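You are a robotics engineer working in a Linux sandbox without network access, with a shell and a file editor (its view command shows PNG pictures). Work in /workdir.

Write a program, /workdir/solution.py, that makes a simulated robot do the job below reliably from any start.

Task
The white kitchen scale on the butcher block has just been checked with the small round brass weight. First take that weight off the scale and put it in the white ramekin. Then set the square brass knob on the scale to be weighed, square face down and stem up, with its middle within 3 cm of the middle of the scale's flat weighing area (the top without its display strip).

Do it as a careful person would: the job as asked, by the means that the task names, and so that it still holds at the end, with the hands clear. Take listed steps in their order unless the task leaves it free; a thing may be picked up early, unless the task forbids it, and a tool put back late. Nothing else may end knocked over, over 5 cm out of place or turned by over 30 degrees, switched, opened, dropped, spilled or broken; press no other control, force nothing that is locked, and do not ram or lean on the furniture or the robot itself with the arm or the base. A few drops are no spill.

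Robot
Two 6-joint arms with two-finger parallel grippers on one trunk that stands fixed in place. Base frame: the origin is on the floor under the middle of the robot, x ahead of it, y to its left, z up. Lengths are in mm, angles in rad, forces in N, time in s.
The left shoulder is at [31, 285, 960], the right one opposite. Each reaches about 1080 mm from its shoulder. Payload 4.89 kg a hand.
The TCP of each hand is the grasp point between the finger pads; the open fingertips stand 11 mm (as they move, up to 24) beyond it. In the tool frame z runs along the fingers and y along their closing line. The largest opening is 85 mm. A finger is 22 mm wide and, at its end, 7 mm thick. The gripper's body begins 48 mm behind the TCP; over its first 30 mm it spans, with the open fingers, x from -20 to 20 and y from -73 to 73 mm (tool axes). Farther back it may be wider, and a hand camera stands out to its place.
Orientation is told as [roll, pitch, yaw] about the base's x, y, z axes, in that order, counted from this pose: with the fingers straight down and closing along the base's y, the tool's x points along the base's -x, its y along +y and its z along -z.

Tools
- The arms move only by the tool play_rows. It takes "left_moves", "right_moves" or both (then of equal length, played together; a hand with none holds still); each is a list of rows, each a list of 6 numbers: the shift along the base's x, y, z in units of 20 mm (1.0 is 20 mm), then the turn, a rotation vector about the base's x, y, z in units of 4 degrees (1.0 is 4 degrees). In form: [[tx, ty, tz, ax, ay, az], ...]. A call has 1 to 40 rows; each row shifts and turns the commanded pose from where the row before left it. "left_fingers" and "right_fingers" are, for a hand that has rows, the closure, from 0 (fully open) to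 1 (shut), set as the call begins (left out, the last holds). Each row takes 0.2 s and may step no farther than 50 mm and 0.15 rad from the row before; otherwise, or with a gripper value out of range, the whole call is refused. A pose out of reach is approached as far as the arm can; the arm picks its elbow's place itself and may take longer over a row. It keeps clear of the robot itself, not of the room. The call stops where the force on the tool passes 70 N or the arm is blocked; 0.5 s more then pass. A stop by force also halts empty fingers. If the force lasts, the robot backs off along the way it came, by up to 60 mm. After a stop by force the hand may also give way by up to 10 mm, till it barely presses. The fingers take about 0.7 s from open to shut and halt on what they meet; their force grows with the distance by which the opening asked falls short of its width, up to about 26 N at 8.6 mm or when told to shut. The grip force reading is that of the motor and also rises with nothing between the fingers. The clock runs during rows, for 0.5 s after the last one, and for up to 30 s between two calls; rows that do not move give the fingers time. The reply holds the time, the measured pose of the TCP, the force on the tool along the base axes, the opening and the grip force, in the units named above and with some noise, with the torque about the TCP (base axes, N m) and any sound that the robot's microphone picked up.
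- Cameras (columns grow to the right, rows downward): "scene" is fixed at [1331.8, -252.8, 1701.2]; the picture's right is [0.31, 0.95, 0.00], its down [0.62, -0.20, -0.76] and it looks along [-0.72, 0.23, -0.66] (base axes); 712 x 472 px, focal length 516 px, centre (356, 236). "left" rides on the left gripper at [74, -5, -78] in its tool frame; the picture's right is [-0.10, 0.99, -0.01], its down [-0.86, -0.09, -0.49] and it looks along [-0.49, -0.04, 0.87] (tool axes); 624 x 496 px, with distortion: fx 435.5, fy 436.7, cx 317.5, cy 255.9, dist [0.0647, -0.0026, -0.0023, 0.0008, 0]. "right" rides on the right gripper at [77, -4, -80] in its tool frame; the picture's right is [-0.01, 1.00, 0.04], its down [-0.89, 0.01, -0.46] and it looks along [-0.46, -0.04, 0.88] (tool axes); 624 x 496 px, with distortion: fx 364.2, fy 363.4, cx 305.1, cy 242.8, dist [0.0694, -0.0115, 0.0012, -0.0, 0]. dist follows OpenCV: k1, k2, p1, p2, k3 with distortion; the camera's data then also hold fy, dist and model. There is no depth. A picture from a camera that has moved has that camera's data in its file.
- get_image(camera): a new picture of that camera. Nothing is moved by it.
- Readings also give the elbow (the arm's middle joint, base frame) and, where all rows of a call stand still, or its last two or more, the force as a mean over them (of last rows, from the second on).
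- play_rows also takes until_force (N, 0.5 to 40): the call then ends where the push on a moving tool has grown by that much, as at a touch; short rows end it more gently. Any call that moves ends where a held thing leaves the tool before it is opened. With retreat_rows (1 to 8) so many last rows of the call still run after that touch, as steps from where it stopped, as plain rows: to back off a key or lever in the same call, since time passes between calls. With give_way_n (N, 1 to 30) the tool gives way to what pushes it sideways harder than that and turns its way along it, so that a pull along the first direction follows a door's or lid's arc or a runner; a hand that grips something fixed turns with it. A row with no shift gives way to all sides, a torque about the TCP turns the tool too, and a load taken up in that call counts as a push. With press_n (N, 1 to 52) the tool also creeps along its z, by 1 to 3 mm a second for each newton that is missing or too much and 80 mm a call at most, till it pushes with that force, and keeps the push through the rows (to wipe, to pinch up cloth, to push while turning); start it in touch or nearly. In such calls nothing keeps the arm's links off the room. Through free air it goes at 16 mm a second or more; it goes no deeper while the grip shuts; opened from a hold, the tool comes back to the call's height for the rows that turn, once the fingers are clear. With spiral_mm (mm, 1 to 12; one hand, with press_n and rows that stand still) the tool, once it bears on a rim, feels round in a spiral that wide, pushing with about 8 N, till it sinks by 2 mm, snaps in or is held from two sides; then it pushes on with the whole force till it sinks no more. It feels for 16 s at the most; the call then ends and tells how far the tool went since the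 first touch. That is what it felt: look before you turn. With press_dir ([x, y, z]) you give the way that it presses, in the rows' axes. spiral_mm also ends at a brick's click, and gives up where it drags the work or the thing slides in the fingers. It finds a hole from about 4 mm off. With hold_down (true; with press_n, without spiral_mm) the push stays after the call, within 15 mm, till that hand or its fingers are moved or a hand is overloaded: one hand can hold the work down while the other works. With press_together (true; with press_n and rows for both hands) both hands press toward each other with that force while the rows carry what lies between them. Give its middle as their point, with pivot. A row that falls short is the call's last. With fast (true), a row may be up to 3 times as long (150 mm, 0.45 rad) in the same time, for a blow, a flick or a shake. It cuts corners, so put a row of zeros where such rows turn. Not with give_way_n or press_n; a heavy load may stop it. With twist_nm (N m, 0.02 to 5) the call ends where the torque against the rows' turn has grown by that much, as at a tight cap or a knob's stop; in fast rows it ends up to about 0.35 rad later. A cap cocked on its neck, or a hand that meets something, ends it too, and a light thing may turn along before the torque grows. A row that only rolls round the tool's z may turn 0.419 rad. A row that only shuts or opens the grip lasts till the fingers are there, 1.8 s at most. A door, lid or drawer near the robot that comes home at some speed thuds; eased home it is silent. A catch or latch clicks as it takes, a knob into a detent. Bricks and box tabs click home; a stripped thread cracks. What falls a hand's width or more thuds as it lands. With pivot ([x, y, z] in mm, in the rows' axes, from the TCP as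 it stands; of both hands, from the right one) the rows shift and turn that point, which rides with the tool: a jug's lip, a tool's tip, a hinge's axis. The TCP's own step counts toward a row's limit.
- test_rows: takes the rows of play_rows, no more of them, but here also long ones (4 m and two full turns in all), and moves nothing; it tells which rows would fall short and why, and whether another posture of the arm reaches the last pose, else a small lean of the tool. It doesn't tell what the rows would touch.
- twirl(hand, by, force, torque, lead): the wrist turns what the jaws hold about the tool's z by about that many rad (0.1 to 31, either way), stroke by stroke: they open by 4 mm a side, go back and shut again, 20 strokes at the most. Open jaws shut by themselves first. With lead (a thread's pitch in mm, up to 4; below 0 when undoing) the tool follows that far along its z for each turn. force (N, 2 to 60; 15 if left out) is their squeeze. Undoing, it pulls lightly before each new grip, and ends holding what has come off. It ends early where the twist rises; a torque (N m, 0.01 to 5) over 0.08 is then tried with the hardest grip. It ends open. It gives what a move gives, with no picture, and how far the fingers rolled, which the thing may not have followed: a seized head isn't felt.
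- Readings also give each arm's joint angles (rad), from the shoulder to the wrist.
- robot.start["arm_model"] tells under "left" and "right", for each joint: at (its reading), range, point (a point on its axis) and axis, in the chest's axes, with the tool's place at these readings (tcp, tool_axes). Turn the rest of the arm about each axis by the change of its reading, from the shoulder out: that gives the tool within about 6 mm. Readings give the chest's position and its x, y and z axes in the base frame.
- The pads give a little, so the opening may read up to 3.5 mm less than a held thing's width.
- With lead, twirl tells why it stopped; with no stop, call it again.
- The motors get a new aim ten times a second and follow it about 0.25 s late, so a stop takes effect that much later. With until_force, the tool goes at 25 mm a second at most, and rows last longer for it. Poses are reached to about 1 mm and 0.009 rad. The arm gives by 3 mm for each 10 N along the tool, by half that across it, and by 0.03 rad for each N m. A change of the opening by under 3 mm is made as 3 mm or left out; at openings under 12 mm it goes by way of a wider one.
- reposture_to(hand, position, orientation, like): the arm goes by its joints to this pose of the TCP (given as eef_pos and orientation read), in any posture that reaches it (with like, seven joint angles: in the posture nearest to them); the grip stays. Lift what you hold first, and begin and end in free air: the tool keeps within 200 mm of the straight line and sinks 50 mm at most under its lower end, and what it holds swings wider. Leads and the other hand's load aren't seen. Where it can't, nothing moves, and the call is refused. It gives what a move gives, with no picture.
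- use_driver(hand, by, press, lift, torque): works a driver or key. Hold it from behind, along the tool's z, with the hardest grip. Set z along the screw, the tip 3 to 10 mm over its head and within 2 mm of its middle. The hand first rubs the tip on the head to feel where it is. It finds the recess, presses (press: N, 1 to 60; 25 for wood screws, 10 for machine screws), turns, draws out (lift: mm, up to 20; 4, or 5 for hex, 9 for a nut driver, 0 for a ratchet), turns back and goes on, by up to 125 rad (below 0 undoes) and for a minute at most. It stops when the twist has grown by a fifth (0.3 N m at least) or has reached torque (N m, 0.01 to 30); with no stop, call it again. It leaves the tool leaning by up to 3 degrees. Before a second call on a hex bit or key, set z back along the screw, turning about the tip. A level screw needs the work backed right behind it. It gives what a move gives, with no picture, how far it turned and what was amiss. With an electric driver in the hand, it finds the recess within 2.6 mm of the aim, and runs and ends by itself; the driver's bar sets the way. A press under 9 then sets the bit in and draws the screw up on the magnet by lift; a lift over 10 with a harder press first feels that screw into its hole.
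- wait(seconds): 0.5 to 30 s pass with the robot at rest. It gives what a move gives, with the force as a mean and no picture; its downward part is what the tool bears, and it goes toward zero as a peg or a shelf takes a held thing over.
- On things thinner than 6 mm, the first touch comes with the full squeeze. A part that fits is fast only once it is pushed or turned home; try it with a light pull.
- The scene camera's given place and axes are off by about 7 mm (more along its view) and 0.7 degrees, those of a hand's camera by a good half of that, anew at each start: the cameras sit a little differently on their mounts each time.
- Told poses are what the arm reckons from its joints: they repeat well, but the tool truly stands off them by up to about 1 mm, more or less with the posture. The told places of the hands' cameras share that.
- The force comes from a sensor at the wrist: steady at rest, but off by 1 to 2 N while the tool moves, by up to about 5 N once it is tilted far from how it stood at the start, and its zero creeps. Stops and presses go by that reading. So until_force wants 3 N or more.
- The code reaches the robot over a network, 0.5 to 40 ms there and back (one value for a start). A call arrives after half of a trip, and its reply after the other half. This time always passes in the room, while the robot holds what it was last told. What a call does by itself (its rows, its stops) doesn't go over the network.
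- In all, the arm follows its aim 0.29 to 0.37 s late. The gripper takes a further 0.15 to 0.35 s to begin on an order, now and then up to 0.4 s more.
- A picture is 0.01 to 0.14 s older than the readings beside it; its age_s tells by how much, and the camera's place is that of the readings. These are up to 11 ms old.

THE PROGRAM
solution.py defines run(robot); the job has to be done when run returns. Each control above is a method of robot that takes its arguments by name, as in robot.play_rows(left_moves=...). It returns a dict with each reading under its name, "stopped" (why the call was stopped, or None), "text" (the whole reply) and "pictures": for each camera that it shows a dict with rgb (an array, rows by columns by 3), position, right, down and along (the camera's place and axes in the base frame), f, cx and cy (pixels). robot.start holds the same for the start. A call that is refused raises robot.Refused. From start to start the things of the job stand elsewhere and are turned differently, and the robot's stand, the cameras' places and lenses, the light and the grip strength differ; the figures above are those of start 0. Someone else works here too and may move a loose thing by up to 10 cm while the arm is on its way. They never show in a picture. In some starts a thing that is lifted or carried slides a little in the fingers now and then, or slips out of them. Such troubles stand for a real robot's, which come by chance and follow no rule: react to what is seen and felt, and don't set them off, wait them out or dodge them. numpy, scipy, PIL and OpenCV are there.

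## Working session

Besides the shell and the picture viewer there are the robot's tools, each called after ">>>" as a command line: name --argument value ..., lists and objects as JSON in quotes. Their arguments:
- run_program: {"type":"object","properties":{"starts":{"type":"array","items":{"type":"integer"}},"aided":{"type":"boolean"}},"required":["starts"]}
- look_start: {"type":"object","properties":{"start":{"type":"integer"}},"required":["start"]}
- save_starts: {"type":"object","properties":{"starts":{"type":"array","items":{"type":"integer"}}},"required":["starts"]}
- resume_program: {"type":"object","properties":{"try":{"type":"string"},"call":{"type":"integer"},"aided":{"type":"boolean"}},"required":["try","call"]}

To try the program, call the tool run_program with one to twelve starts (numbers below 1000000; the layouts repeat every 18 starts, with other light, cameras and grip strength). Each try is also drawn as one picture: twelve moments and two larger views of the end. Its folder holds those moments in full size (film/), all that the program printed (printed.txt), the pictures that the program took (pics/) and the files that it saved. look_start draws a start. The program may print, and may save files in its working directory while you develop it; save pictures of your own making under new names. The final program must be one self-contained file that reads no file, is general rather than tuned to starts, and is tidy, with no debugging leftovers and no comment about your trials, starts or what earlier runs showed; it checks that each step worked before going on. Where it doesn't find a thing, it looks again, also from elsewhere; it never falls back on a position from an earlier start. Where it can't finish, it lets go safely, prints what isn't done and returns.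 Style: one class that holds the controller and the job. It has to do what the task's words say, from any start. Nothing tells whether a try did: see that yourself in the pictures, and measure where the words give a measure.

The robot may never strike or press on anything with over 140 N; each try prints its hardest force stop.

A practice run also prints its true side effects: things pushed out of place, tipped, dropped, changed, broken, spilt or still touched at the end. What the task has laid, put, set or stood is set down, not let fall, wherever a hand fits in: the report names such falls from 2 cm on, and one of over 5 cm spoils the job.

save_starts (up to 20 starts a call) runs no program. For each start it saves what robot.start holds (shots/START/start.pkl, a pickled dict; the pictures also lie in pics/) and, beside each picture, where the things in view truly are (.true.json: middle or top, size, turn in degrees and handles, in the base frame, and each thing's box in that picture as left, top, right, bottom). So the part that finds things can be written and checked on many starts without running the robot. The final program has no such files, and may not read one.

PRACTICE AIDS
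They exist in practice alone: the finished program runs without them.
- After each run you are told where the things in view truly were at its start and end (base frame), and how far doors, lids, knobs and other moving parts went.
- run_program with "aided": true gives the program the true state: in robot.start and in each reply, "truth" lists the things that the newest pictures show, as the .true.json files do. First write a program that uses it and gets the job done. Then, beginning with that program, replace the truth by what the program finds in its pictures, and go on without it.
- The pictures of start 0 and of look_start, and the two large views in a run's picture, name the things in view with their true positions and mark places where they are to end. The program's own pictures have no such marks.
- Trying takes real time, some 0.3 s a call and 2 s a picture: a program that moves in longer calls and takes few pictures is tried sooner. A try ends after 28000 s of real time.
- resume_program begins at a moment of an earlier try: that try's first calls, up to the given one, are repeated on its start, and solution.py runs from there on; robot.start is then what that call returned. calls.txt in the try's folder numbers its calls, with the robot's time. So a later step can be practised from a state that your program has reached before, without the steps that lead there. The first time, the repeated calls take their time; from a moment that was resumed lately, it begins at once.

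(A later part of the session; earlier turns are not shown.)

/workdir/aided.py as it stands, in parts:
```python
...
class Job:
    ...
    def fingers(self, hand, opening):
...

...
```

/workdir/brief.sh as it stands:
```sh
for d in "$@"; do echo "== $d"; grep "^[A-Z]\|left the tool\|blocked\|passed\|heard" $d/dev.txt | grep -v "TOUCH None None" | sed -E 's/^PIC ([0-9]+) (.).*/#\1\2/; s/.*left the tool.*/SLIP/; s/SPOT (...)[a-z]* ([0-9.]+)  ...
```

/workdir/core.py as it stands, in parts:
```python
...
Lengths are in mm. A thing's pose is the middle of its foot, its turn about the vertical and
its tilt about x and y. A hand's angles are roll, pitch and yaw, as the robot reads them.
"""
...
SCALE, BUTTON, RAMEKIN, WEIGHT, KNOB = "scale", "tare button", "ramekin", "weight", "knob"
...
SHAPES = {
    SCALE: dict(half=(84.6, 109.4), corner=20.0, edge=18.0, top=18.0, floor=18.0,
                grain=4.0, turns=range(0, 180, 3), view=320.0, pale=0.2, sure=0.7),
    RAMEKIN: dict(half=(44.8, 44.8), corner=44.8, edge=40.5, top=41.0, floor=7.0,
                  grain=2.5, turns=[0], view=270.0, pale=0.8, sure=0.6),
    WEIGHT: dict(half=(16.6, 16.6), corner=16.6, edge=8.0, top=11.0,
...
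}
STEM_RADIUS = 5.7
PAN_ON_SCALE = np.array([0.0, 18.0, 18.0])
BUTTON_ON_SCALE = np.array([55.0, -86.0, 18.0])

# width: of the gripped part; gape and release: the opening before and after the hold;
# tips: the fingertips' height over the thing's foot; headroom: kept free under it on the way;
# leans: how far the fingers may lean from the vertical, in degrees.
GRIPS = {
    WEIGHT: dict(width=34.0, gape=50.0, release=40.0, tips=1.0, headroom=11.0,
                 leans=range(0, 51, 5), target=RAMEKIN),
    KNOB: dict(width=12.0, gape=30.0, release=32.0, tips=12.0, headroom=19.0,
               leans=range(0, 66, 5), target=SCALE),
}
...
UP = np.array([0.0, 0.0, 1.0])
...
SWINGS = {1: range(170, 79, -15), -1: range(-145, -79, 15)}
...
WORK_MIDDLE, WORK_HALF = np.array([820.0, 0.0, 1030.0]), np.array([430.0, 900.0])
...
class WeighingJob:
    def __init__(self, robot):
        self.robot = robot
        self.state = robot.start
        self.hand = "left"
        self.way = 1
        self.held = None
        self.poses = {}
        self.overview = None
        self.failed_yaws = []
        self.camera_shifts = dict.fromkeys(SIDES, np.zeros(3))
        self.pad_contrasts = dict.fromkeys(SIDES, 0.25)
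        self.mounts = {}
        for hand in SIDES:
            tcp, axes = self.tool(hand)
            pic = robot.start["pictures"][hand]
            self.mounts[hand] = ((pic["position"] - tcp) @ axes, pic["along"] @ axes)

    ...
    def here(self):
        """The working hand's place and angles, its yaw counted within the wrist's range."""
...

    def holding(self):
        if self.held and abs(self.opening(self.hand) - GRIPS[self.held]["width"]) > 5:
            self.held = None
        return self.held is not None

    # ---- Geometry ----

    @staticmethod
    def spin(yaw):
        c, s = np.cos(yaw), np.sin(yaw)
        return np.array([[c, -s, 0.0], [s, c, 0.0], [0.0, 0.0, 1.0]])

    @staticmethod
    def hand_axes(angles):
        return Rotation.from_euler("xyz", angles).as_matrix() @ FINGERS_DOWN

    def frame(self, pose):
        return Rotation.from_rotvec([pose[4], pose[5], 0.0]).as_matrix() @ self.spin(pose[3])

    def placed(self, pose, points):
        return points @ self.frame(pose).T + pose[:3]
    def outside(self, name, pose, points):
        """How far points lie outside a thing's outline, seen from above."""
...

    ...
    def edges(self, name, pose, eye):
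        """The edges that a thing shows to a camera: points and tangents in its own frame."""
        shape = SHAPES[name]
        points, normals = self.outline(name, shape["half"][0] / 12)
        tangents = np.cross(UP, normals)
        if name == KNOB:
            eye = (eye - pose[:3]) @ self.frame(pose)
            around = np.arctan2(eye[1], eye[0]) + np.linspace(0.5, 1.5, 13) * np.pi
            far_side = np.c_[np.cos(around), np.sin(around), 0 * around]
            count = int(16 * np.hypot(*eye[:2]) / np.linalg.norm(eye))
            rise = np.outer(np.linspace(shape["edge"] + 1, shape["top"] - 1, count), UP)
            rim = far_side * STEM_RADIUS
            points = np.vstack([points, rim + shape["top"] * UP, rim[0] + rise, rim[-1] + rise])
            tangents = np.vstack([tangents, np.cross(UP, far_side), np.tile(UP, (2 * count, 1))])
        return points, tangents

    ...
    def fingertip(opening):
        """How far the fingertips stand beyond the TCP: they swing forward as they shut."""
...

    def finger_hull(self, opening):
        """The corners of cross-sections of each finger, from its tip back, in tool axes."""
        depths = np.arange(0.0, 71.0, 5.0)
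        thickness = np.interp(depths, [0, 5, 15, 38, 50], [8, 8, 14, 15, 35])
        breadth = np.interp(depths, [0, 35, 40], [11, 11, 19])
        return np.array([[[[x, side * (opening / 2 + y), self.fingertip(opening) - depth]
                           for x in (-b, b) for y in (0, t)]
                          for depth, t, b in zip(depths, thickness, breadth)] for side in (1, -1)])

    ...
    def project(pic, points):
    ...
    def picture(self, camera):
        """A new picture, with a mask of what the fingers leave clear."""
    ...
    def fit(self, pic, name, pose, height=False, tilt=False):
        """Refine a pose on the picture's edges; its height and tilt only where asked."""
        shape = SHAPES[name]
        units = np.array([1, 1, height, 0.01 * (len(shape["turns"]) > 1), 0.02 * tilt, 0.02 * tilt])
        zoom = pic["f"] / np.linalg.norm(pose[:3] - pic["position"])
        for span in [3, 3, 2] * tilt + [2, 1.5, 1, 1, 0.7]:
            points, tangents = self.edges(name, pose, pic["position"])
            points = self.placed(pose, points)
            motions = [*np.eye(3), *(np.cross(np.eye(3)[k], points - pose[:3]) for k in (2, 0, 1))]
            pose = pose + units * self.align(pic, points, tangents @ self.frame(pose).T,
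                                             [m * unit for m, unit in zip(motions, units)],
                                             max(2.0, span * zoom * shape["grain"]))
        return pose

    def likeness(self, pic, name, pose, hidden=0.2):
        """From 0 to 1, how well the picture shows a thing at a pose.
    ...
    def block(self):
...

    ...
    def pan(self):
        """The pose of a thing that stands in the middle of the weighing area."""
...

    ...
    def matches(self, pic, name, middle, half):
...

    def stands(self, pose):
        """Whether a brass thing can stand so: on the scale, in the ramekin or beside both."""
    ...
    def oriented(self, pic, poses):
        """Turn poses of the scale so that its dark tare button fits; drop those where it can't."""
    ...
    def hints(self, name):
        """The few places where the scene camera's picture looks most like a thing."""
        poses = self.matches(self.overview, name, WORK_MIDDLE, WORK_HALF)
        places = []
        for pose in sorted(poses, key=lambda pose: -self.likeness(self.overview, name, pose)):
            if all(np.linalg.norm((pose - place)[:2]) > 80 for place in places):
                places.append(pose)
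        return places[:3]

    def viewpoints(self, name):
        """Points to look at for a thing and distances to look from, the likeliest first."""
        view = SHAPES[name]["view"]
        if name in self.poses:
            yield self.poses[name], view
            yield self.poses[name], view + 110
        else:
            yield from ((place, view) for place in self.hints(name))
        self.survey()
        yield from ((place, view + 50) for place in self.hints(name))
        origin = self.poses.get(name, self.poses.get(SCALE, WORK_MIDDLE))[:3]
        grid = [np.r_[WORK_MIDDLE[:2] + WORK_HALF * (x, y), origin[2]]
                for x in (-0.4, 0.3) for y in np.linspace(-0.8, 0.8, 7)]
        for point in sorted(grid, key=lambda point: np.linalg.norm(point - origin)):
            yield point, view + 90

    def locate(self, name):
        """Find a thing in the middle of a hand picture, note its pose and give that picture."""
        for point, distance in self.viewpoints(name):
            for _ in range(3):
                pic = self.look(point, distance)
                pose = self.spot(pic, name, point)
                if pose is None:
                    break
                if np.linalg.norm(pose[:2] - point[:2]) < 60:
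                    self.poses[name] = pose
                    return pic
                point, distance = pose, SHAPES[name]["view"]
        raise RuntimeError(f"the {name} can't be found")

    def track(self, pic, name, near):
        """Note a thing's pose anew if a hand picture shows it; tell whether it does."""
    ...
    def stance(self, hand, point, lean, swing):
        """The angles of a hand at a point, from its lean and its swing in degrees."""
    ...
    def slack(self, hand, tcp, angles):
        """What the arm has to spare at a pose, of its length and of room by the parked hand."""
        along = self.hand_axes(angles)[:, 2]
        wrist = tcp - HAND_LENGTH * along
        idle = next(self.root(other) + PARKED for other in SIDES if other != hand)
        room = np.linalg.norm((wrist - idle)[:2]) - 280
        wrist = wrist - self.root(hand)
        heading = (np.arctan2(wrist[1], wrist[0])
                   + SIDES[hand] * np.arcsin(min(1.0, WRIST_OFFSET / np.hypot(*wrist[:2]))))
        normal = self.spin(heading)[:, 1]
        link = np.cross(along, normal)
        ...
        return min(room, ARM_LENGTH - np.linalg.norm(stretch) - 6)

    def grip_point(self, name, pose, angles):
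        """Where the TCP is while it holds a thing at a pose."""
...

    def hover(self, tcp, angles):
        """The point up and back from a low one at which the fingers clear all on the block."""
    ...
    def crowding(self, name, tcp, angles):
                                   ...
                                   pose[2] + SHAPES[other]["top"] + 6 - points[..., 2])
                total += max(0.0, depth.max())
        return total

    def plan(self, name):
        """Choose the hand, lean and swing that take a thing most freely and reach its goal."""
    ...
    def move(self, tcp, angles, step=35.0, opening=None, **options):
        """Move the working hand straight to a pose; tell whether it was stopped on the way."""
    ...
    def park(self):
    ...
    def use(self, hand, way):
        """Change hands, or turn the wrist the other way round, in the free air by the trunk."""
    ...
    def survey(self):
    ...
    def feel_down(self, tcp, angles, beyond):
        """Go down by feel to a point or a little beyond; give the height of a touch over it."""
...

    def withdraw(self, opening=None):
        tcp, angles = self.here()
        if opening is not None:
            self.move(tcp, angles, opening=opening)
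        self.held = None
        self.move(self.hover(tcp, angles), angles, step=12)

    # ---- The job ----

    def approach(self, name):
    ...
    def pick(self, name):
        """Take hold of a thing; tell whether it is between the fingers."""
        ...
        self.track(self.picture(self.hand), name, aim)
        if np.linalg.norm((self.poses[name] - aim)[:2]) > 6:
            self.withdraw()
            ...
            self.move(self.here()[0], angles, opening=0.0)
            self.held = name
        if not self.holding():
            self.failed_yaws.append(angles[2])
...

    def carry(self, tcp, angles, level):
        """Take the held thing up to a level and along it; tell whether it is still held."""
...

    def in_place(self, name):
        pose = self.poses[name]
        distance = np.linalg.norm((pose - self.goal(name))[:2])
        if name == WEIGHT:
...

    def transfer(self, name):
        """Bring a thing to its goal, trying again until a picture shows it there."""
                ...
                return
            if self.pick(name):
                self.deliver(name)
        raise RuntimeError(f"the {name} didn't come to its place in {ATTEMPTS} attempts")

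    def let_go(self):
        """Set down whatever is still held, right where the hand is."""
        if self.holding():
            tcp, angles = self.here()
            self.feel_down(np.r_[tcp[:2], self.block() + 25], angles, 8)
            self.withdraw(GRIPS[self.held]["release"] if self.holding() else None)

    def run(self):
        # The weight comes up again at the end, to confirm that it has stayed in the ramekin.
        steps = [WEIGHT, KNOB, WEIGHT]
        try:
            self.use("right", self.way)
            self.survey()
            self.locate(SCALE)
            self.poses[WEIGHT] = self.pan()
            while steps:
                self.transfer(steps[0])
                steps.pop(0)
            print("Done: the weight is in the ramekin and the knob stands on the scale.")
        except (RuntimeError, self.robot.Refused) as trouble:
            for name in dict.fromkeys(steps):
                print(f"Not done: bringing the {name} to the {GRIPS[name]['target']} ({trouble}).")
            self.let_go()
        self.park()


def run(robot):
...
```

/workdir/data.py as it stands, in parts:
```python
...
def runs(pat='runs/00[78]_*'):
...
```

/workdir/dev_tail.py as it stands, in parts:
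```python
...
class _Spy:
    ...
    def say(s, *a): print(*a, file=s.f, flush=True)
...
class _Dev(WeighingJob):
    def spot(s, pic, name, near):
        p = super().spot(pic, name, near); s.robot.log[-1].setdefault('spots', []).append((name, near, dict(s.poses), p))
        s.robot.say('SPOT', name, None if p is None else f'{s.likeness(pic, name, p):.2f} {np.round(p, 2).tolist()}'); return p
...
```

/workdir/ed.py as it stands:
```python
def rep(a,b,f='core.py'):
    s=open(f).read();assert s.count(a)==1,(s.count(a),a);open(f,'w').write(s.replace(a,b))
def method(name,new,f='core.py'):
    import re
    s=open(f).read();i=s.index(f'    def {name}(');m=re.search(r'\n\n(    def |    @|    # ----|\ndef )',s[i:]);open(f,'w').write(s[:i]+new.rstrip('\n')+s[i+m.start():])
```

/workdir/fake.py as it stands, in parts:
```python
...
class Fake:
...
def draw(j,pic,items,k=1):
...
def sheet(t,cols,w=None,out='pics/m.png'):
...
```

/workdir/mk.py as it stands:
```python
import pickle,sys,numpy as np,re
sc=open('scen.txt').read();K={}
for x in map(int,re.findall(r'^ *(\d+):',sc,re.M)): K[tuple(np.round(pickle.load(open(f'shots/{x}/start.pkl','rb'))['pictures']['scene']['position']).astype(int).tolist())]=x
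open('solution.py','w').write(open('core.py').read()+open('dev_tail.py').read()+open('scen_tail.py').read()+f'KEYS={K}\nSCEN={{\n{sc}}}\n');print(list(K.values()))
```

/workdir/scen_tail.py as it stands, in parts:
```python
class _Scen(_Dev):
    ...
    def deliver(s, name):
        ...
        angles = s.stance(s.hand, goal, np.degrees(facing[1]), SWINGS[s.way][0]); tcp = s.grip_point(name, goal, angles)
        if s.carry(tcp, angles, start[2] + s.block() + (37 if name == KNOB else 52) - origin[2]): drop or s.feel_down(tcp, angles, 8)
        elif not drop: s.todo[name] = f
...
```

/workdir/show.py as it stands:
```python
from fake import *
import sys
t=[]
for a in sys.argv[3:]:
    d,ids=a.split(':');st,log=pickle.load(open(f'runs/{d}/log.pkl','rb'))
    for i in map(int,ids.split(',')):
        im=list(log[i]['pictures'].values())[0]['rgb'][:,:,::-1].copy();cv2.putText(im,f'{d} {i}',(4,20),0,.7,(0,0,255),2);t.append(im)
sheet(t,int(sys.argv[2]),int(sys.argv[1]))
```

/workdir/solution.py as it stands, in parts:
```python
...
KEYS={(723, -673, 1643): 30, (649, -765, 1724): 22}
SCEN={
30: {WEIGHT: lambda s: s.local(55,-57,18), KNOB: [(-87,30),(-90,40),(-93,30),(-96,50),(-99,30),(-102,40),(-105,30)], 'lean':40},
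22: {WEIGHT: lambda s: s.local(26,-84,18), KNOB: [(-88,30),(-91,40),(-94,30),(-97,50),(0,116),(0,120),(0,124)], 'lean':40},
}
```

View /workdir/pics/m.png

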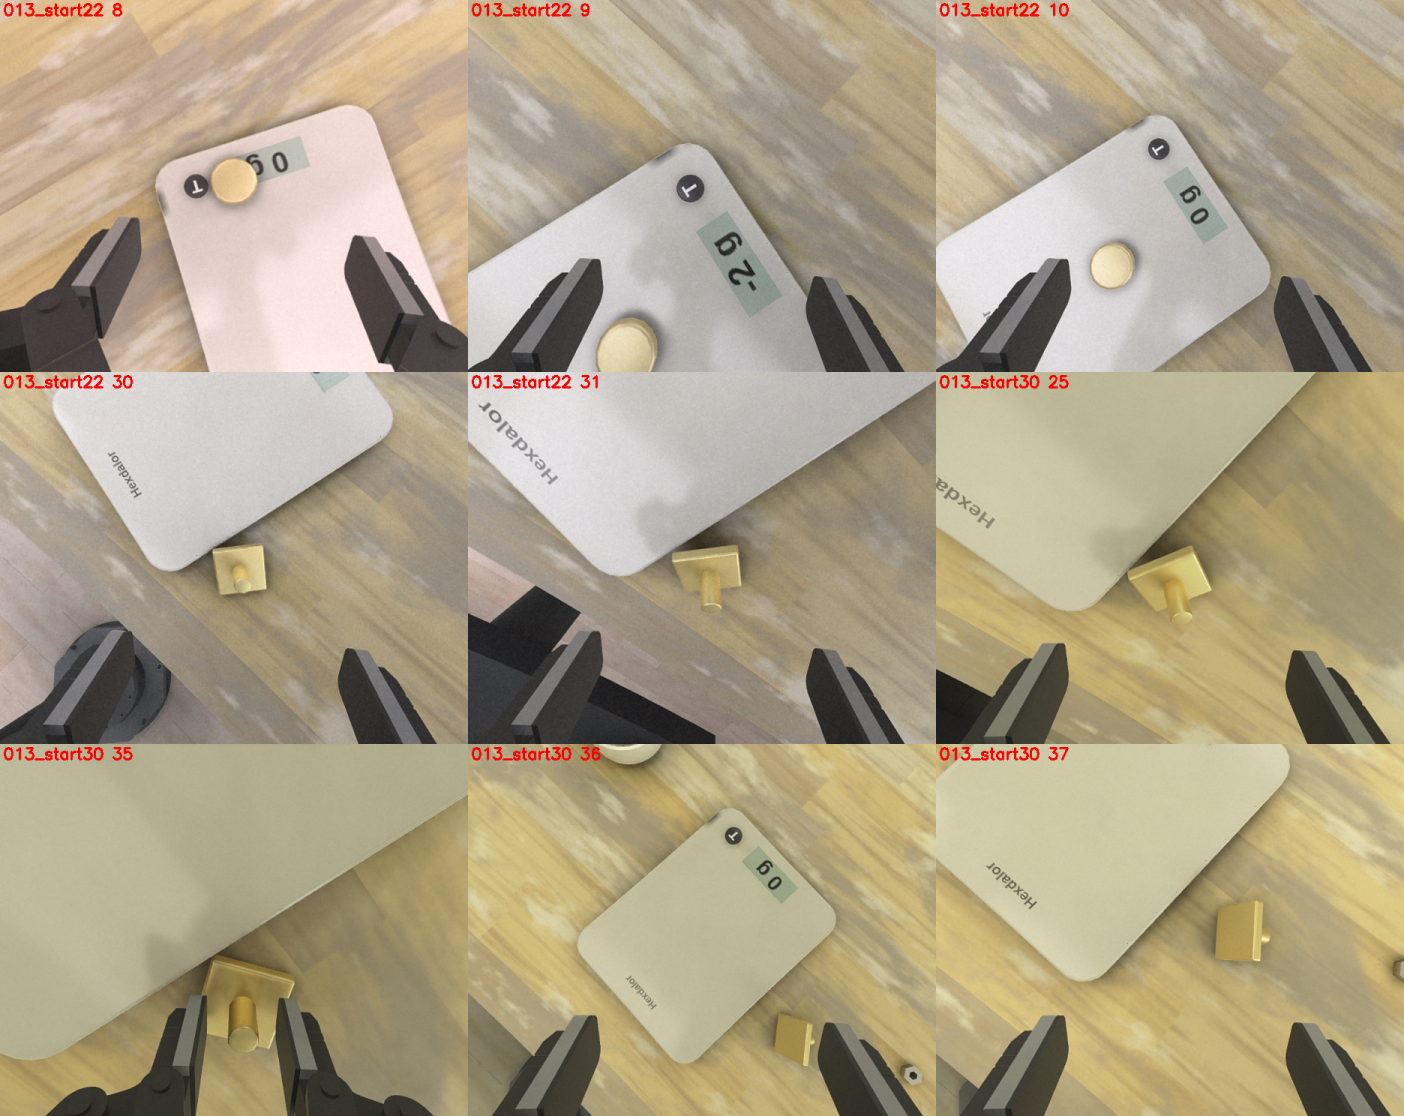

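```bash
cd /workdir && cp core.py core_v1.py && python - <<'E'
from ed import *
rep('''its tilt about x and y.''','''its tilt about its own x and y.''')
rep('''return Rotation.from_rotvec([pose[4], pose[5], 0.0]).as_matrix() @ self.spin(pose[3])''','''return self.spin(pose[3]) @ Rotation.from_rotvec([pose[4], pose[5], 0.0]).as_matrix()''')
rep('''            motions = [*np.eye(3), *(np.cross(np.eye(3)[k], points - pose[:3]) for k in (2, 0, 1))]
''','''            pivots = self.spin(pose[3]).T[[2, 0, 1]]
            motions = [*np.eye(3), *(np.cross(pivot, points - pose[:3]) for pivot in pivots)]
''')
rep('''            around = np.arctan2(eye[1], eye[0])''','''            if eye[2] < 0:
                return points * [1, 1, 0], tangents
            around = np.arctan2(eye[1], eye[0])''')
rep('for x in (-b, b) for y','for x in (-b, 0, b) for y')
rep('STEM_RADIUS = 5.7\n','''STEM_RADIUS = 5.7
''')
rep('''BUTTON_ON_SCALE = np.array([55.0, -86.0, 18.0])
''','''BUTTON_ON_SCALE = np.array([55.0, -86.0, 18.0])

# The tilt and the foot's height of a thing that leans on the scale's edge, and of the knob
# when it lies on the edge of its plate and the tip of its stem.
LEANING_TILT, LEANING_RISE = 0.5, 11.0
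TOPPLED_TILT, TOPPLED_RISE = 2.09, 19.5
''')
method('leaning','''    def raised(self, pic, pose, rise):
        """The point at a height over the block that shows where a pose's foot does."""
        ray = pose[:3] - pic["position"]
        return pose[:3] + ray * (self.block() + rise - pose[2]) / ray[2]

    def leaning(self, pic, name, poses):
        """Fit again those poses that lie by the scale's edge, as if the thing leaned on it."""
        for pose in poses:
            gap = self.outside(SCALE, self.poses[SCALE], pose)
            if -5 < gap < 30:
                outward = self.outside(SCALE, self.poses[SCALE], pose[:3] + np.eye(3)) - gap
                tilt = LEANING_TILT * np.cross(UP, outward) @ self.spin(pose[3])
                pose = np.r_[self.raised(pic, pose, LEANING_RISE), pose[3], tilt[:2]]
                pose = self.fit(pic, name, self.fit(pic, name, pose), tilt=True)
                if 0.25 < np.hypot(*pose[4:]) < 0.9:
                    yield pose

    def toppled(self, pic, poses):
        """Fit again poses of the knob beside the scale, as if it had fallen over."""
        for pose, quarter, shift in itertools.product(poses, range(4), (-9, -3, 3, 9)):
            if self.outside(SCALE, self.poses[SCALE], pose) > 0:
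                yaw = pose[3] + quarter * np.pi / 2
                foot = self.raised(pic, pose, TOPPLED_RISE) + shift * self.spin(yaw)[:, 0]
                yield self.fit(pic, KNOB, np.r_[foot, yaw, 0.0, TOPPLED_TILT])
''')
method('spot','''    def guesses(self, pic, name, near):
        """Poses that a thing may have in a hand picture, in sets: the usual, then the rare."""
        poses = self.matches(pic, name, near, pic["position"][2] - near[2])
        if name == SCALE:
            yield self.oriented(pic, (self.fit(pic, name, pose, height=True) for pose in poses))
        elif name == RAMEKIN:
            yield poses
        else:
            yield [*filter(self.stands, poses), *self.leaning(pic, name, [near, *poses])]
        if name == KNOB:
            yield self.toppled(pic, [pose for pose in poses if self.apart(pose, near) < 100])

    def spot(self, pic, name, near):
        """The pose at which a hand picture shows a thing round about another, or None."""
        for poses in map(list, self.guesses(pic, name, near)):
            scores = [self.likeness(pic, name, pose) - 0.07 * np.hypot(*pose[4:]) for pose in poses]
            if max(scores, default=0) > SHAPES[name]["sure"]:
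                return poses[np.argmax(scores)]
        return None
''')
rep('''    @staticmethod
    def hand_axes(''','''    @staticmethod
    def apart(a, b):
        return np.linalg.norm(a[:2] - b[:2])

    @staticmethod
    def hand_axes(''')
rep('np.linalg.norm((pose - place)[:2])','self.apart(pose, place)')
rep('np.linalg.norm(pose[:2] - point[:2])','self.apart(pose, point)')
rep('np.linalg.norm((wrist - idle)[:2])','self.apart(wrist, idle)')
rep('np.linalg.norm((self.poses[name] - aim)[:2])','self.apart(self.poses[name], aim)')
rep('np.linalg.norm((pose - self.goal(name))[:2])','self.apart(pose, self.goal(name))')
rep('''WORK_MIDDLE))[:3]
        grid = [np.r_[WORK_MIDDLE[:2] + WORK_HALF * (x, y), origin[2]]''','''WORK_MIDDLE))
        grid = [np.r_[WORK_MIDDLE[:2] + WORK_HALF * (x, y), origin[2], 0, 0, 0]''')
rep('np.linalg.norm(point - origin)','self.apart(point, origin)')
rep('''                total += max(0.0, depth.max())''','''                total += max(0.0, depth.max()) * (4 if other == BUTTON else 1)''')
method('deliver','''    def set_down(self, name, lean, shift):
        """Carry the held thing to its goal, which may move, and down; tell whether it stands.

        The hand keeps its lean, and is higher by shift than a grip is by design.
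        """
        target = GRIPS[name]["target"]
        for _ in range(4):
            angles = self.stance(self.hand, self.goal(name), lean, SWINGS[self.way][0])
            tcp = self.grip_point(name, self.goal(name, angles), angles) + shift * UP
            if not self.carry(tcp, angles):
                break
            pic = self.picture(self.hand)
            if self.likeness(pic, target, self.poses[target], hidden=0.55) > 0.5:
                touch = self.feel_down(tcp, angles, 8)
                return touch is not None and -4.5 < touch < 14
            if not self.track(pic, target, self.poses[target]):
                break
        return False

    def deliver(self, name):
        """Set the held thing down at its goal, or else put it back, and let go of it."""
        start, facing = self.here()
        if not self.set_down(name) and self.carry(start, facing):
            self.feel_down(start, facing, 8)
        self.poses[name] = np.r_[self.here()[0][:2], self.poses[name][2:]]
        if not self.holding():
            print(f"The {name} slipped from the fingers.")
        self.withdraw()
''')
method('set_down','''    def set_down(self, name):
        """Carry the held thing to its goal, which may move, and down; tell whether it stands."""
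        target = GRIPS[name]["target"]
        lean = np.degrees(self.here()[1][1])
        for _ in range(4):
            angles = self.stance(self.hand, self.goal(name), lean, SWINGS[self.way][0])
            goal = self.goal(name, angles)
            tcp = np.r_[self.grip_point(name, goal, angles)[:2], goal[2] + self.hang]
            if not self.carry(tcp, angles):
                break
            pic = self.picture(self.hand)
            if self.likeness(pic, target, self.poses[target], hidden=0.55) > 0.5:
                touch = self.feel_down(tcp, angles, 8)
                return touch is not None and -4.5 < touch < 14
            if not self.track(pic, target, self.poses[target]):
                break
        return False
''')
method('carry','''    def carry(self, tcp, angles):
        """Lift the held thing no higher than needed and take it over a point; tell if it held."""
        if not self.holding():
            return False
        start, facing = self.here()
        gap = self.outside(RAMEKIN, self.poses[RAMEKIN], np.linspace(start, tcp)).min()
        hurdle = SHAPES[RAMEKIN if gap < 45 else SCALE]["top"]
        level = self.block() + hurdle + GRIPS[self.held]["headroom"] + self.hang
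        if not self.move(np.r_[start[:2], level], facing, step=10):
            self.move(np.r_[tcp[:2], level], angles, step=20)
        return self.holding()
''')
rep('''        self.held = None
        self.poses''','''        self.held = None
        self.hang = 0.0
        self.poses''')
rep('''            self.held = name
''','''            self.held, self.hang = name, self.here()[0][2] - aim[2]
''')
method('withdraw','''    def withdraw(self, opening=None):
        """Let go of what is held, and rise clear of everything on the block."""
        tcp, angles = self.here()
        if self.holding():
            opening, self.held = GRIPS[self.held]["release"], None
        if opening is not None:
            self.move(tcp, angles, opening=opening)
        self.move(self.hover(tcp, angles), angles, step=12)
''')
rep('''    def in_place(self''','''    def stand_up(self):
        """Tip the toppled knob back onto its face, by a nudge at the top edge of its plate."""
        pose = self.poses[KNOB]
        hand, way, lean, swing = self.plan(KNOB)
        self.use(hand, way)
        angles = self.stance(hand, pose, min(lean + 10, 60), swing)
        start, end = (self.tips_at(np.r_[pose[:2], self.block()] + self.spin(pose[3]) @ point, angles, 0.0)
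                      for point in ([45, 0, 27], [-35, 0, 37]))
        self.move(self.hover(start, angles), angles, opening=0.0)
        if self.feel_down(start, angles, 0) is None:
            self.move(end, angles, step=5, until_force=5)
        self.withdraw()

    def in_place(self''')
method('grip_point','''    def tips_at(self, point, angles, opening):
        """Where the TCP is while the fingertips reach down to a point, with the pads over it."""
        behind = self.spin(angles[2])[:, 0] * 11 * (1 - angles[1] / np.radians(45))
        return point + behind + self.hand_axes(angles) @ [11, 0, -self.fingertip(opening)]

    def grip_point(self, name, pose, angles):
        """Where the TCP is while it holds a thing at a pose."""
        grip = GRIPS[name]
        aside = self.frame(pose)[:, 2] * [1, 1, 0] * (grip["tips"] + 6)
        return self.tips_at(pose[:3] + aside + grip["tips"] * UP, angles, grip["width"])
''')
rep('''            if self.pick(name):
''','''            if self.poses[name][5] == TOPPLED_TILT:
                self.stand_up()
            elif self.pick(name):
''')
method('let_go','''    def let_go(self):
        """Set down whatever is still held, right where the hand is, and rise."""
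        tcp, angles = self.here()
        if self.holding():
            self.feel_down(np.r_[tcp[:2], self.block() + self.hang], angles, 8)
        if SCALE in self.poses:
            self.withdraw()
''')
method('run','''    def run(self):
        undone = {WEIGHT, KNOB}
        try:
            self.use("right", self.way)
            self.survey()
            self.locate(SCALE)
            self.poses[WEIGHT] = self.pan()
            # The weight comes up again at the end, to confirm that it has stayed in the ramekin.
            for name in (WEIGHT, KNOB, WEIGHT):
                undone.add(name)
                self.transfer(name)
                undone.remove(name)
            print("Done: the weight is in the ramekin and the knob stands on the scale.")
        except (RuntimeError, self.robot.Refused) as trouble:
            for name in undone:
                print(f"Not done: bringing the {name} to the {GRIPS[name]['target']} ({trouble}).")
            self.let_go()
        self.park()
''')
f='scen_tail.py'
rep("s.carry(tcp, angles, start[2] + s.block() + (37 if name == KNOB else 52) - origin[2])","s.carry(tcp, angles)",f)
E
cat > replay.py <<'E'
from fake import *
import sys,time,multiprocessing as mp
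cv2.setNumThreads(1)
def work(x):
  out=[];t=[]
  for d,st,log in runs(x):
    f=Fake(st);j=WeighingJob(f)
    for i,r in enumerate(log):
        f.r=r;j.state=r['state'];cam=list(r['pictures'])[0]
        if cam=='scene':continue
        pic=j.picture(cam)
        for n,near,poses,p in r.get('spots',[]):
            if n not in sys.argv[2:]:continue
            j.poses=dict(poses);t0=time.time();q=j.spot(pic,n,np.r_[near,0,0,0][:6])
            if (p is None)!=(q is None) or (p is not None and np.linalg.norm((p-q)[:3])>3):
                out.append(f'{d} {i} {n} {p} -> {q} {q is not None and j.likeness(pic,n,q):.2f} {time.time()-t0:.1f}s')
                z=q if q is not None else p;px=j.project(pic,z[:3])*2;t.append(cv2.getRectSubPix(draw(j,pic,[(n,z,(0,0,255))],2),(260,260),(float(px[0]),float(px[1]))))
  return out,t
if __name__=='__main__':
    with mp.Pool() as P: R=P.map(work,sorted(glob.glob(sys.argv[1])),1)
    print('\n'.join(sum([r[0] for r in R],[])));sheet(sum([r[1] for r in R],[])[-20:],5)
E
python replay.py 'runs/01[0-3]_*' knob
```

```text
runs/013_start22 41 knob None -> [ 685.04 -154.41 1038.26    0.79    0.06   -0.5 ] 0.67 0.4s
runs/013_start22 47 knob None -> [ 685.   -154.86 1037.94    0.79    0.06   -0.49] 0.66 0.4s
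runs/013_start22 48 knob [ 684.41 -154.36 1026.94    0.8     0.      0.  ] -> [ 684.76 -154.14 1037.94    0.79    0.03   -0.51] 0.87 0.5s
runs/013_start22 49 knob None -> [ 685.8  -152.4  1037.94    0.78   -0.01   -0.35] 0.67 0.5s
runs/013_start30 37 knob None -> [ 767.58 -140.5  1048.37    5.28    0.      2.09] 0.77 1.0s
```

View /workdir/pics/m.png

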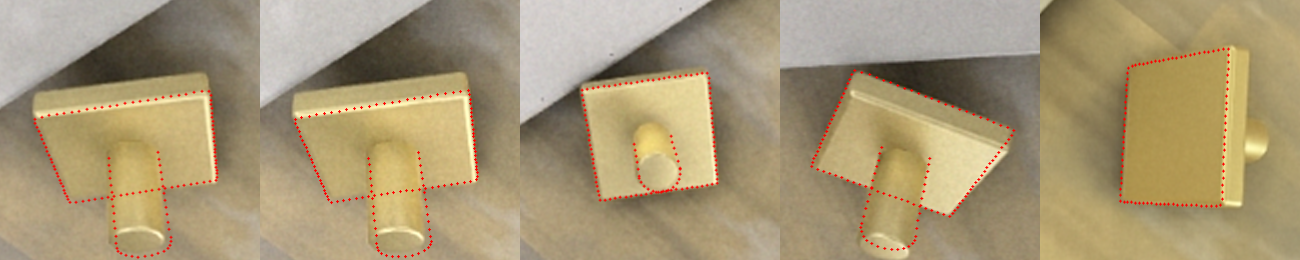

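```bash
cd /workdir && python - <<'E'
from ed import *
method('spot','''    def spot(self, pic, name, near):
        """The pose at which a hand picture shows a thing round about an expected one, or None."""
        for poses in map(list, self.guesses(pic, name, near)):
            scores = [self.likeness(pic, name, pose) + 0.1 * (self.apart(pose, near) < 5)
                      - 0.05 * pose[4:].any() for pose in poses]
            if max(scores, default=0) > SHAPES[name]["sure"]:
                return poses[np.argmax(scores)]
        return None
''')
E
cat > t13.py <<'E'
from fake import *
import sys,multiprocessing as mp
cv2.setNumThreads(1)
def work(x):
  R=[]
  for d,st,log in runs(x):
    f=Fake(st);j=WeighingJob(f)
    for i,r in enumerate(log):
        f.r=r;j.state=r['state'];cam=list(r['pictures'])[0]
        if cam=='scene' or 'spots' not in r:continue
        n,near,poses,p=r['spots'][-1]
        pic=j.picture(cam)
        if RAMEKIN not in poses: continue
        j.poses=dict(poses);P=list(list(j.guesses(pic,KNOB,np.r_[near,0,0,0][:6]))[1])
        if not P: continue
        S=[j.likeness(pic,KNOB,q) for q in P];z=P[np.argmax(S)]
        px=j.project(pic,z[:3]);c=cv2.getRectSubPix(draw(j,pic,[(KNOB,z,(0,0,255))]),(200,200),(float(px[0]),float(px[1])));cv2.putText(c,f'{max(S):.2f} {d[5:]} {i}',(2,12),0,.45,(0,0,255),1)
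        if not(n==KNOB and p is not None): R.append((max(S),c))
  return R
if __name__=='__main__':
    with mp.Pool() as P: R=sum(P.map(work,sorted(glob.glob(sys.argv[1])),1),[])
    R.sort(key=lambda r:-r[0]);sheet([r[1] for r in R[:18]],6)
E
python t13.py 'runs/01[0-3]_*'
```

```text
(no output)
```

View /workdir/pics/m.png

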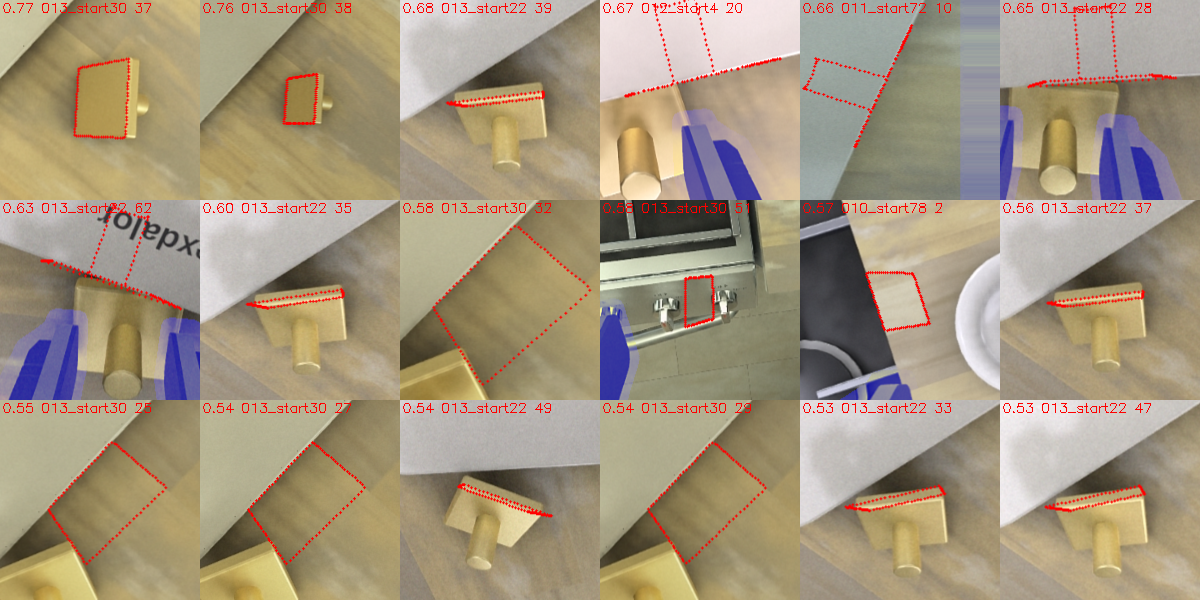

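```bash
cd /workdir && python - <<'E'
from ed import *
method('toppled','''    def toppled(self, pic, poses):
        """Fit again poses of the knob as if it lay fallen over, showing its square face."""
        for pose, quarter, shift in itertools.product(poses, range(4), (-9, -3, 3, 9)):
            yaw = pose[3] + quarter * np.pi / 2
            foot = self.raised(pic, pose, TOPPLED_RISE) + shift * self.spin(yaw)[:, 0]
            pose = np.r_[foot, yaw, 0.0, TOPPLED_TILT]
            ray = foot - pic["position"]
            if (ray @ self.frame(pose)[:, 2] > 0.17 * np.linalg.norm(ray)
                    and self.outside(SCALE, self.poses[SCALE], pose) > 9):
                yield self.fit(pic, KNOB, pose)
''')
method('guesses','XXXX')
rep('XXXX\n\n','')
method('spot','''    def best(self, pic, name, poses, near):
        """The pose that a picture bears out, if any; level ones and the expected are favoured."""
        def score(pose):
            return (self.likeness(pic, name, pose) + 0.08 * (self.apart(pose, near) < 5)
                    - 0.05 * pose[4:].any())

        pose = max(poses, key=score, default=None)
        return pose if pose is not None and score(pose) > SHAPES[name]["sure"] else None

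    def spot(self, pic, name, near, from_above=False):
        """The pose at which a hand picture shows a thing round about an expected one, or None."""
        poses = self.matches(pic, name, near, pic["position"][2] - near[2])
        if name == SCALE:
            poses = self.oriented(pic, [self.fit(pic, name, pose, height=True) for pose in poses])
        if name not in GRIPS:
            return self.best(pic, name, poses, near)
        upright = [*filter(self.stands, poses), *self.leaning(pic, name, [near, *poses])]
        found = self.best(pic, name, upright, near)
        if found is None and name == KNOB and from_above:
            close = [pose for pose in poses if self.apart(pose, near) < 100]
            found = self.best(pic, name, self.toppled(pic, close), near)
        return found
''')
rep('pose = self.spot(pic, name, point)','pose = self.spot(pic, name, point, from_above=True)')
f='dev_tail.py'
rep('def spot(s, pic, name, near):','def spot(s, pic, name, near, **k):',f)
rep('super().spot(pic, name, near)','super().spot(pic, name, near, **k)',f)
E
cat > top_tail.py <<'E'

class _Scen(_Dev):
    todo = {}
    def plan(s, name):
        p = super().plan(name); L = s.todo['top']
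        if s.poses[name][5] > 2: return (p[0], p[1], max(p[2], s.push), p[3])
        return (p[0], p[1], L[0][0], 170) if L else p
    def deliver(s, name):
        if not s.todo['top']: return super().deliver(name)
        l0, l1, swing, s.push = s.todo['top'].pop(0); s.robot.say('SCENARIO', l0, l1, swing, s.push)
        start, facing = s.here(); o = s.home
        s.move(start + 40 * UP, facing, step=10)
        a = s.stance(s.hand, o, l1, swing); tcp = s.tips_at(np.r_[o[:2], s.block() + 16], a, 12)
        s.move(tcp + 30 * UP, a)
        if s.holding(): s.feel_down(tcp, a, 6)
        s.held = None; s.withdraw(70); s.poses[name] = o
    def run(s):
        s.use("right", 1); s.survey(); s.locate(SCALE); s.locate(RAMEKIN); s.locate(KNOB); s.home = s.poses[KNOB]
        s.transfer(KNOB)
def run(robot):
    spy = _Spy(robot); j = _Scen(spy)
    key = tuple(np.round(robot.start['pictures']['scene']['position']).astype(int).tolist())
    j.todo = dict(SCEN[KEYS[key]])
    try: j.run()
    except RuntimeError as e: print(e)
    finally: _pk.dump((robot.start, spy.log), open('log.pkl', 'wb'))
E
sed -i "s/open('scen_tail.py')/open((sys.argv+['scen_tail.py'])[1])/" mk.py
cat > scen.txt <<'E'
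2: {'top':[(60,-25,170,0),(-20,65,170,0),(60,-25,90,20),(-20,65,170,25)]},
11: {'top':[(60,-25,170,25),(60,-25,90,0),(-20,65,120,20),(60,-25,130,10)]},
E
python mk.py top_tail.py
```

```text
[2, 11]
```

>>> run_program --starts '[2,11]' --aided true

```text
start 2: the program ran to its end; ended at 194 s after 91 calls; force stops 0; side effects: knob tipped; knob on the floor; picture: runs/014_start2/film.png
truly, at the start (base frame, mm): small brass weight middle [805.0, -35.0, 1061.0], turned 100.0 degrees; ramekin middle [883.0, 311.0, 1058.0], turned 80.0 degrees; square brass knob middle [671.0, -391.0, 1052.0], turned 81.0 degrees; kitchen scale pan top [819.0, -92.0, 1055.0], turned 101.0 degrees; microwave door middle [624.0, -176.0, 870.0], turned to 0.0 degrees (shut 0.0, open 88.0)
truly, at the end (base frame, mm): small brass weight middle [805.0, -35.0, 1061.0], turned 100.0 degrees; ramekin middle [883.0, 311.0, 1058.0], turned 80.0 degrees; square brass knob middle [134.0, -174.0, 58.0], turned 176.0 degrees; kitchen scale pan top [819.0, -92.0, 1055.0], turned 101.0 degrees; gold trim strip middle [899.0, 905.0, 960.0], turned 94.0 degrees
truly, parts that move: microwave door turns from 0 (shut) to 88 (open) degrees: 0 at the start, 0 to 0 on the way, 0 at the end; right front burner knob turns from 0 (shut) to 160 (open) degrees: -0 at the start, -0 to -0 on the way, -0 at the end; microwave time dial turns from 0 (shut) to 240 (open) degrees: -0 at the start, -0 to -0 on the way, -0 at the end; kitchen scale tare button slides from 0 (shut) to 2 (open) mm: -0 at the start, -0 to -0 on the way, -0 at the end; right rear burner knob turns from 0 (shut) to 160 (open) degrees: -0 at the start, -0 to -0 on the way, -0 at the end; middle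 burner knob turns from 0 (shut) to 160 (open) degrees: -0 at the start, -0 to -0 on the way, -0 at the end
the knob can't be found

start 11: the program ran to its end; ended at 180 s after 83 calls; force stops 0; side effects: knob tipped; picture: runs/014_start11/film.png
truly, at the start (base frame, mm): small brass weight middle [859.0, -135.0, 1063.0], turned -4.0 degrees; ramekin middle [642.0, -13.0, 1060.0], turned 14.0 degrees; square brass knob middle [633.0, -363.0, 1054.0], turned -120.0 degrees; kitchen scale pan top [850.0, -202.0, 1057.0], turned 86.0 degrees; microwave time dial middle [575.0, -332.0, 881.0], turned to -0.0 degrees (shut 0.0, open 240.0)
truly, at the end (base frame, mm): small brass weight middle [859.0, -135.0, 1063.0], turned -4.0 degrees; ramekin middle [642.0, -13.0, 1060.0], turned 14.0 degrees; square brass knob middle [625.0, -382.0, 1058.0], turned -65.0 degrees; kitchen scale pan top [850.0, -202.0, 1057.0], turned 86.0 degrees; gold trim strip middle [888.0, 962.0, 962.0], turned 93.0 degrees
truly, parts that move: microwave time dial turns from 0 (shut) to 240 (open) degrees: -0 at the start, -0 to -0 on the way, -0 at the end; right front burner knob turns from 0 (shut) to 160 (open) degrees: -0 at the start, -0 to -0 on the way, -0 at the end; kitchen scale tare button slides from 0 (shut) to 2 (open) mm: -0 at the start, -0 to -0 on the way, -0 at the end; microwave door turns from 0 (shut) to 88 (open) degrees: 0 at the start, 0 to 0 on the way, 0 at the end; microwave start button slides from 0 (shut) to 2 (open) mm: -0 at the start, -0 to -0 on the way, -0 at the end; microwave stop button slides from 0 (shut) to 2 (open) mm: -0 at the start, -0 to -0 on the way, -0 at the end; right rear burner knob turns from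 0 (shut) to 160 (open) degrees: -0 at the start, -0 to -0 on the way, -0 at the end; middle burner knob turns from 0 (shut) to 160 (open) degrees: -0 at the start, -0 to -0 on the way, -0 at the end
the knob can't be found
```

```bash
cd /workdir && bash brief.sh runs/014_*
```

```text
== runs/014_start11
#0s #1r sca 0.88(866,-203,1039) #2r ram 0.97(640,-13,1039) #3r kno 0.92(631,-362,1039) #4r sca 0.87(866,-203,1039) kno - #5r kno 0.91(631,-363,1039) (right, 1, 5, 170) #6r kno 0.83(631,-362,1039) #7r kno 0.83(705,-417,1039) PICKFalse #8r sca 0.86(866,-203,1039) kno - #9r kno 0.91(704,-417,1039) (right, 1, 5, 170) #10r kno 0.84(704,-417,1039) #11r kno 0.62(705,-417,1039) PICKTrue SCENARIO 60 -25 170 25 T9.4 #12r sca 0.86(866,-203,1039) kno - #13r kno - #14r kno - #15s #16r kno - #17l kno - #18l kno - #19r kno - #20r kno - #21r kno - #22r kno - #23r kno - #24r kno - #25r kno - #26r kno - #27l kno - #28l kno - #29l kno - #30l kno - #31l kno - #32l kno - 
== runs/014_start2
#0s #1r sca 0.96(837,-88,1039) #2l ram 0.96(882,310,1039) #3r kno 0.91(672,-391,1039) #4r sca 0.96(837,-88,1039) kno - #5r kno 0.92(672,-391,1039) (right, 1, 5, 170) #6r kno 0.83(671,-391,1039) #7r kno 0.58(670,-391,1039) PICKTrue SCENARIO 60 -25 170 0 T5.0 #8r sca 0.96(837,-88,1038) kno - #9r kno 0.73(651,-405,1057 0.0, 2.09) (right, 1, 5, 170) #10r sca 0.95(837,-88,1038) kno - #11r kno 0.69(607,-407,1058 0.0, 2.09) (right, 1, 5, 170)     107.0 right [566.0, -415.3, 1123.1] [0.003, 0.262, -2.946] F [-0.6, -0.1, 0.0] o 0.0 q 1.838 2.641  [heard: thud] #12r sca 0.95(837,-88,1038) kno - #13r kno - #14r kno - #15s #16r kno - #17r kno - #18l kno - #19r kno - #20r kno - #21r kno - #22r kno - #23r kno - #24r kno - #25r kno - #26r kno - #27l kno - #28l kno - #29l kno - #30l kno - #31l kno - #32l kno - 
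```

```bash
cd /workdir && python show.py 624 2 014_start2:9,11 014_start11:13,14; grep -A7 "2.09" runs/014_start2/dev.txt | cut -c1-170
```

```text
SPOT knob 0.73 [651.64, -405.28, 1057.94, 6.26, 0.0, 2.09]
PLAN knob ('right', 1, 5, 170)
    77.9 right [688.2, -407.5, 1121.9] [0.005, 0.257, -2.944] F [-0.9, -0.4, 0.0] o 0.0 q 1.538 2.721  
    79.5 right [693.3, -408.0, 1104.2] [0.002, 0.265, -2.938] F [-0.6, -0.1, 0.5] o 0.0 q 1.567 2.712  
    82.2 right [693.5, -407.0, 1091.2] [0.0, 0.265, -2.946] F [-0.2, -0.5, 0.8] o 0.0 q 1.595 2.724  
TOUCH None None
    86.4 right [613.5, -405.4, 1101.4] [-0.002, 0.259, -2.937] F [0.0, 0.0, 0.2] o 0.0 q 1.775 2.679  
    87.7 right [609.8, -405.5, 1123.2] [-0.002, 0.259, -2.937] F [-0.3, 0.0, -0.1] o 0.0 q 1.737 2.677  
--
SPOT knob 0.69 [607.37, -407.22, 1058.07, 0.2, 0.0, 2.09]
PLAN knob ('right', 1, 5, 170)
    97.2 right [642.8, -399.8, 1122.6] [-0.003, 0.267, -2.946] F [-0.9, -0.4, 0.4] o 0.0 q 1.665 2.712  
    98.8 right [648.5, -399.3, 1103.9] [0.002, 0.255, -2.944] F [-0.6, 0.1, 0.7] o 0.0 q 1.682 2.717  
    101.5 right [648.5, -399.6, 1092.3] [-0.003, 0.265, -2.939] F [-0.1, -0.3, 0.8] o 0.0 q 1.712 2.709  
TOUCH None None
    105.7 right [570.7, -414.4, 1102.4] [0.003, 0.262, -2.946] F [0.1, 0.1, 0.0] o 0.0 q 1.876 2.646  
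    107.0 right [566.0, -415.3, 1123.1] [0.003, 0.262, -2.946] F [-0.6, -0.1, 0.0] o 0.0 q 1.838 2.641  ['heard: thud']
```

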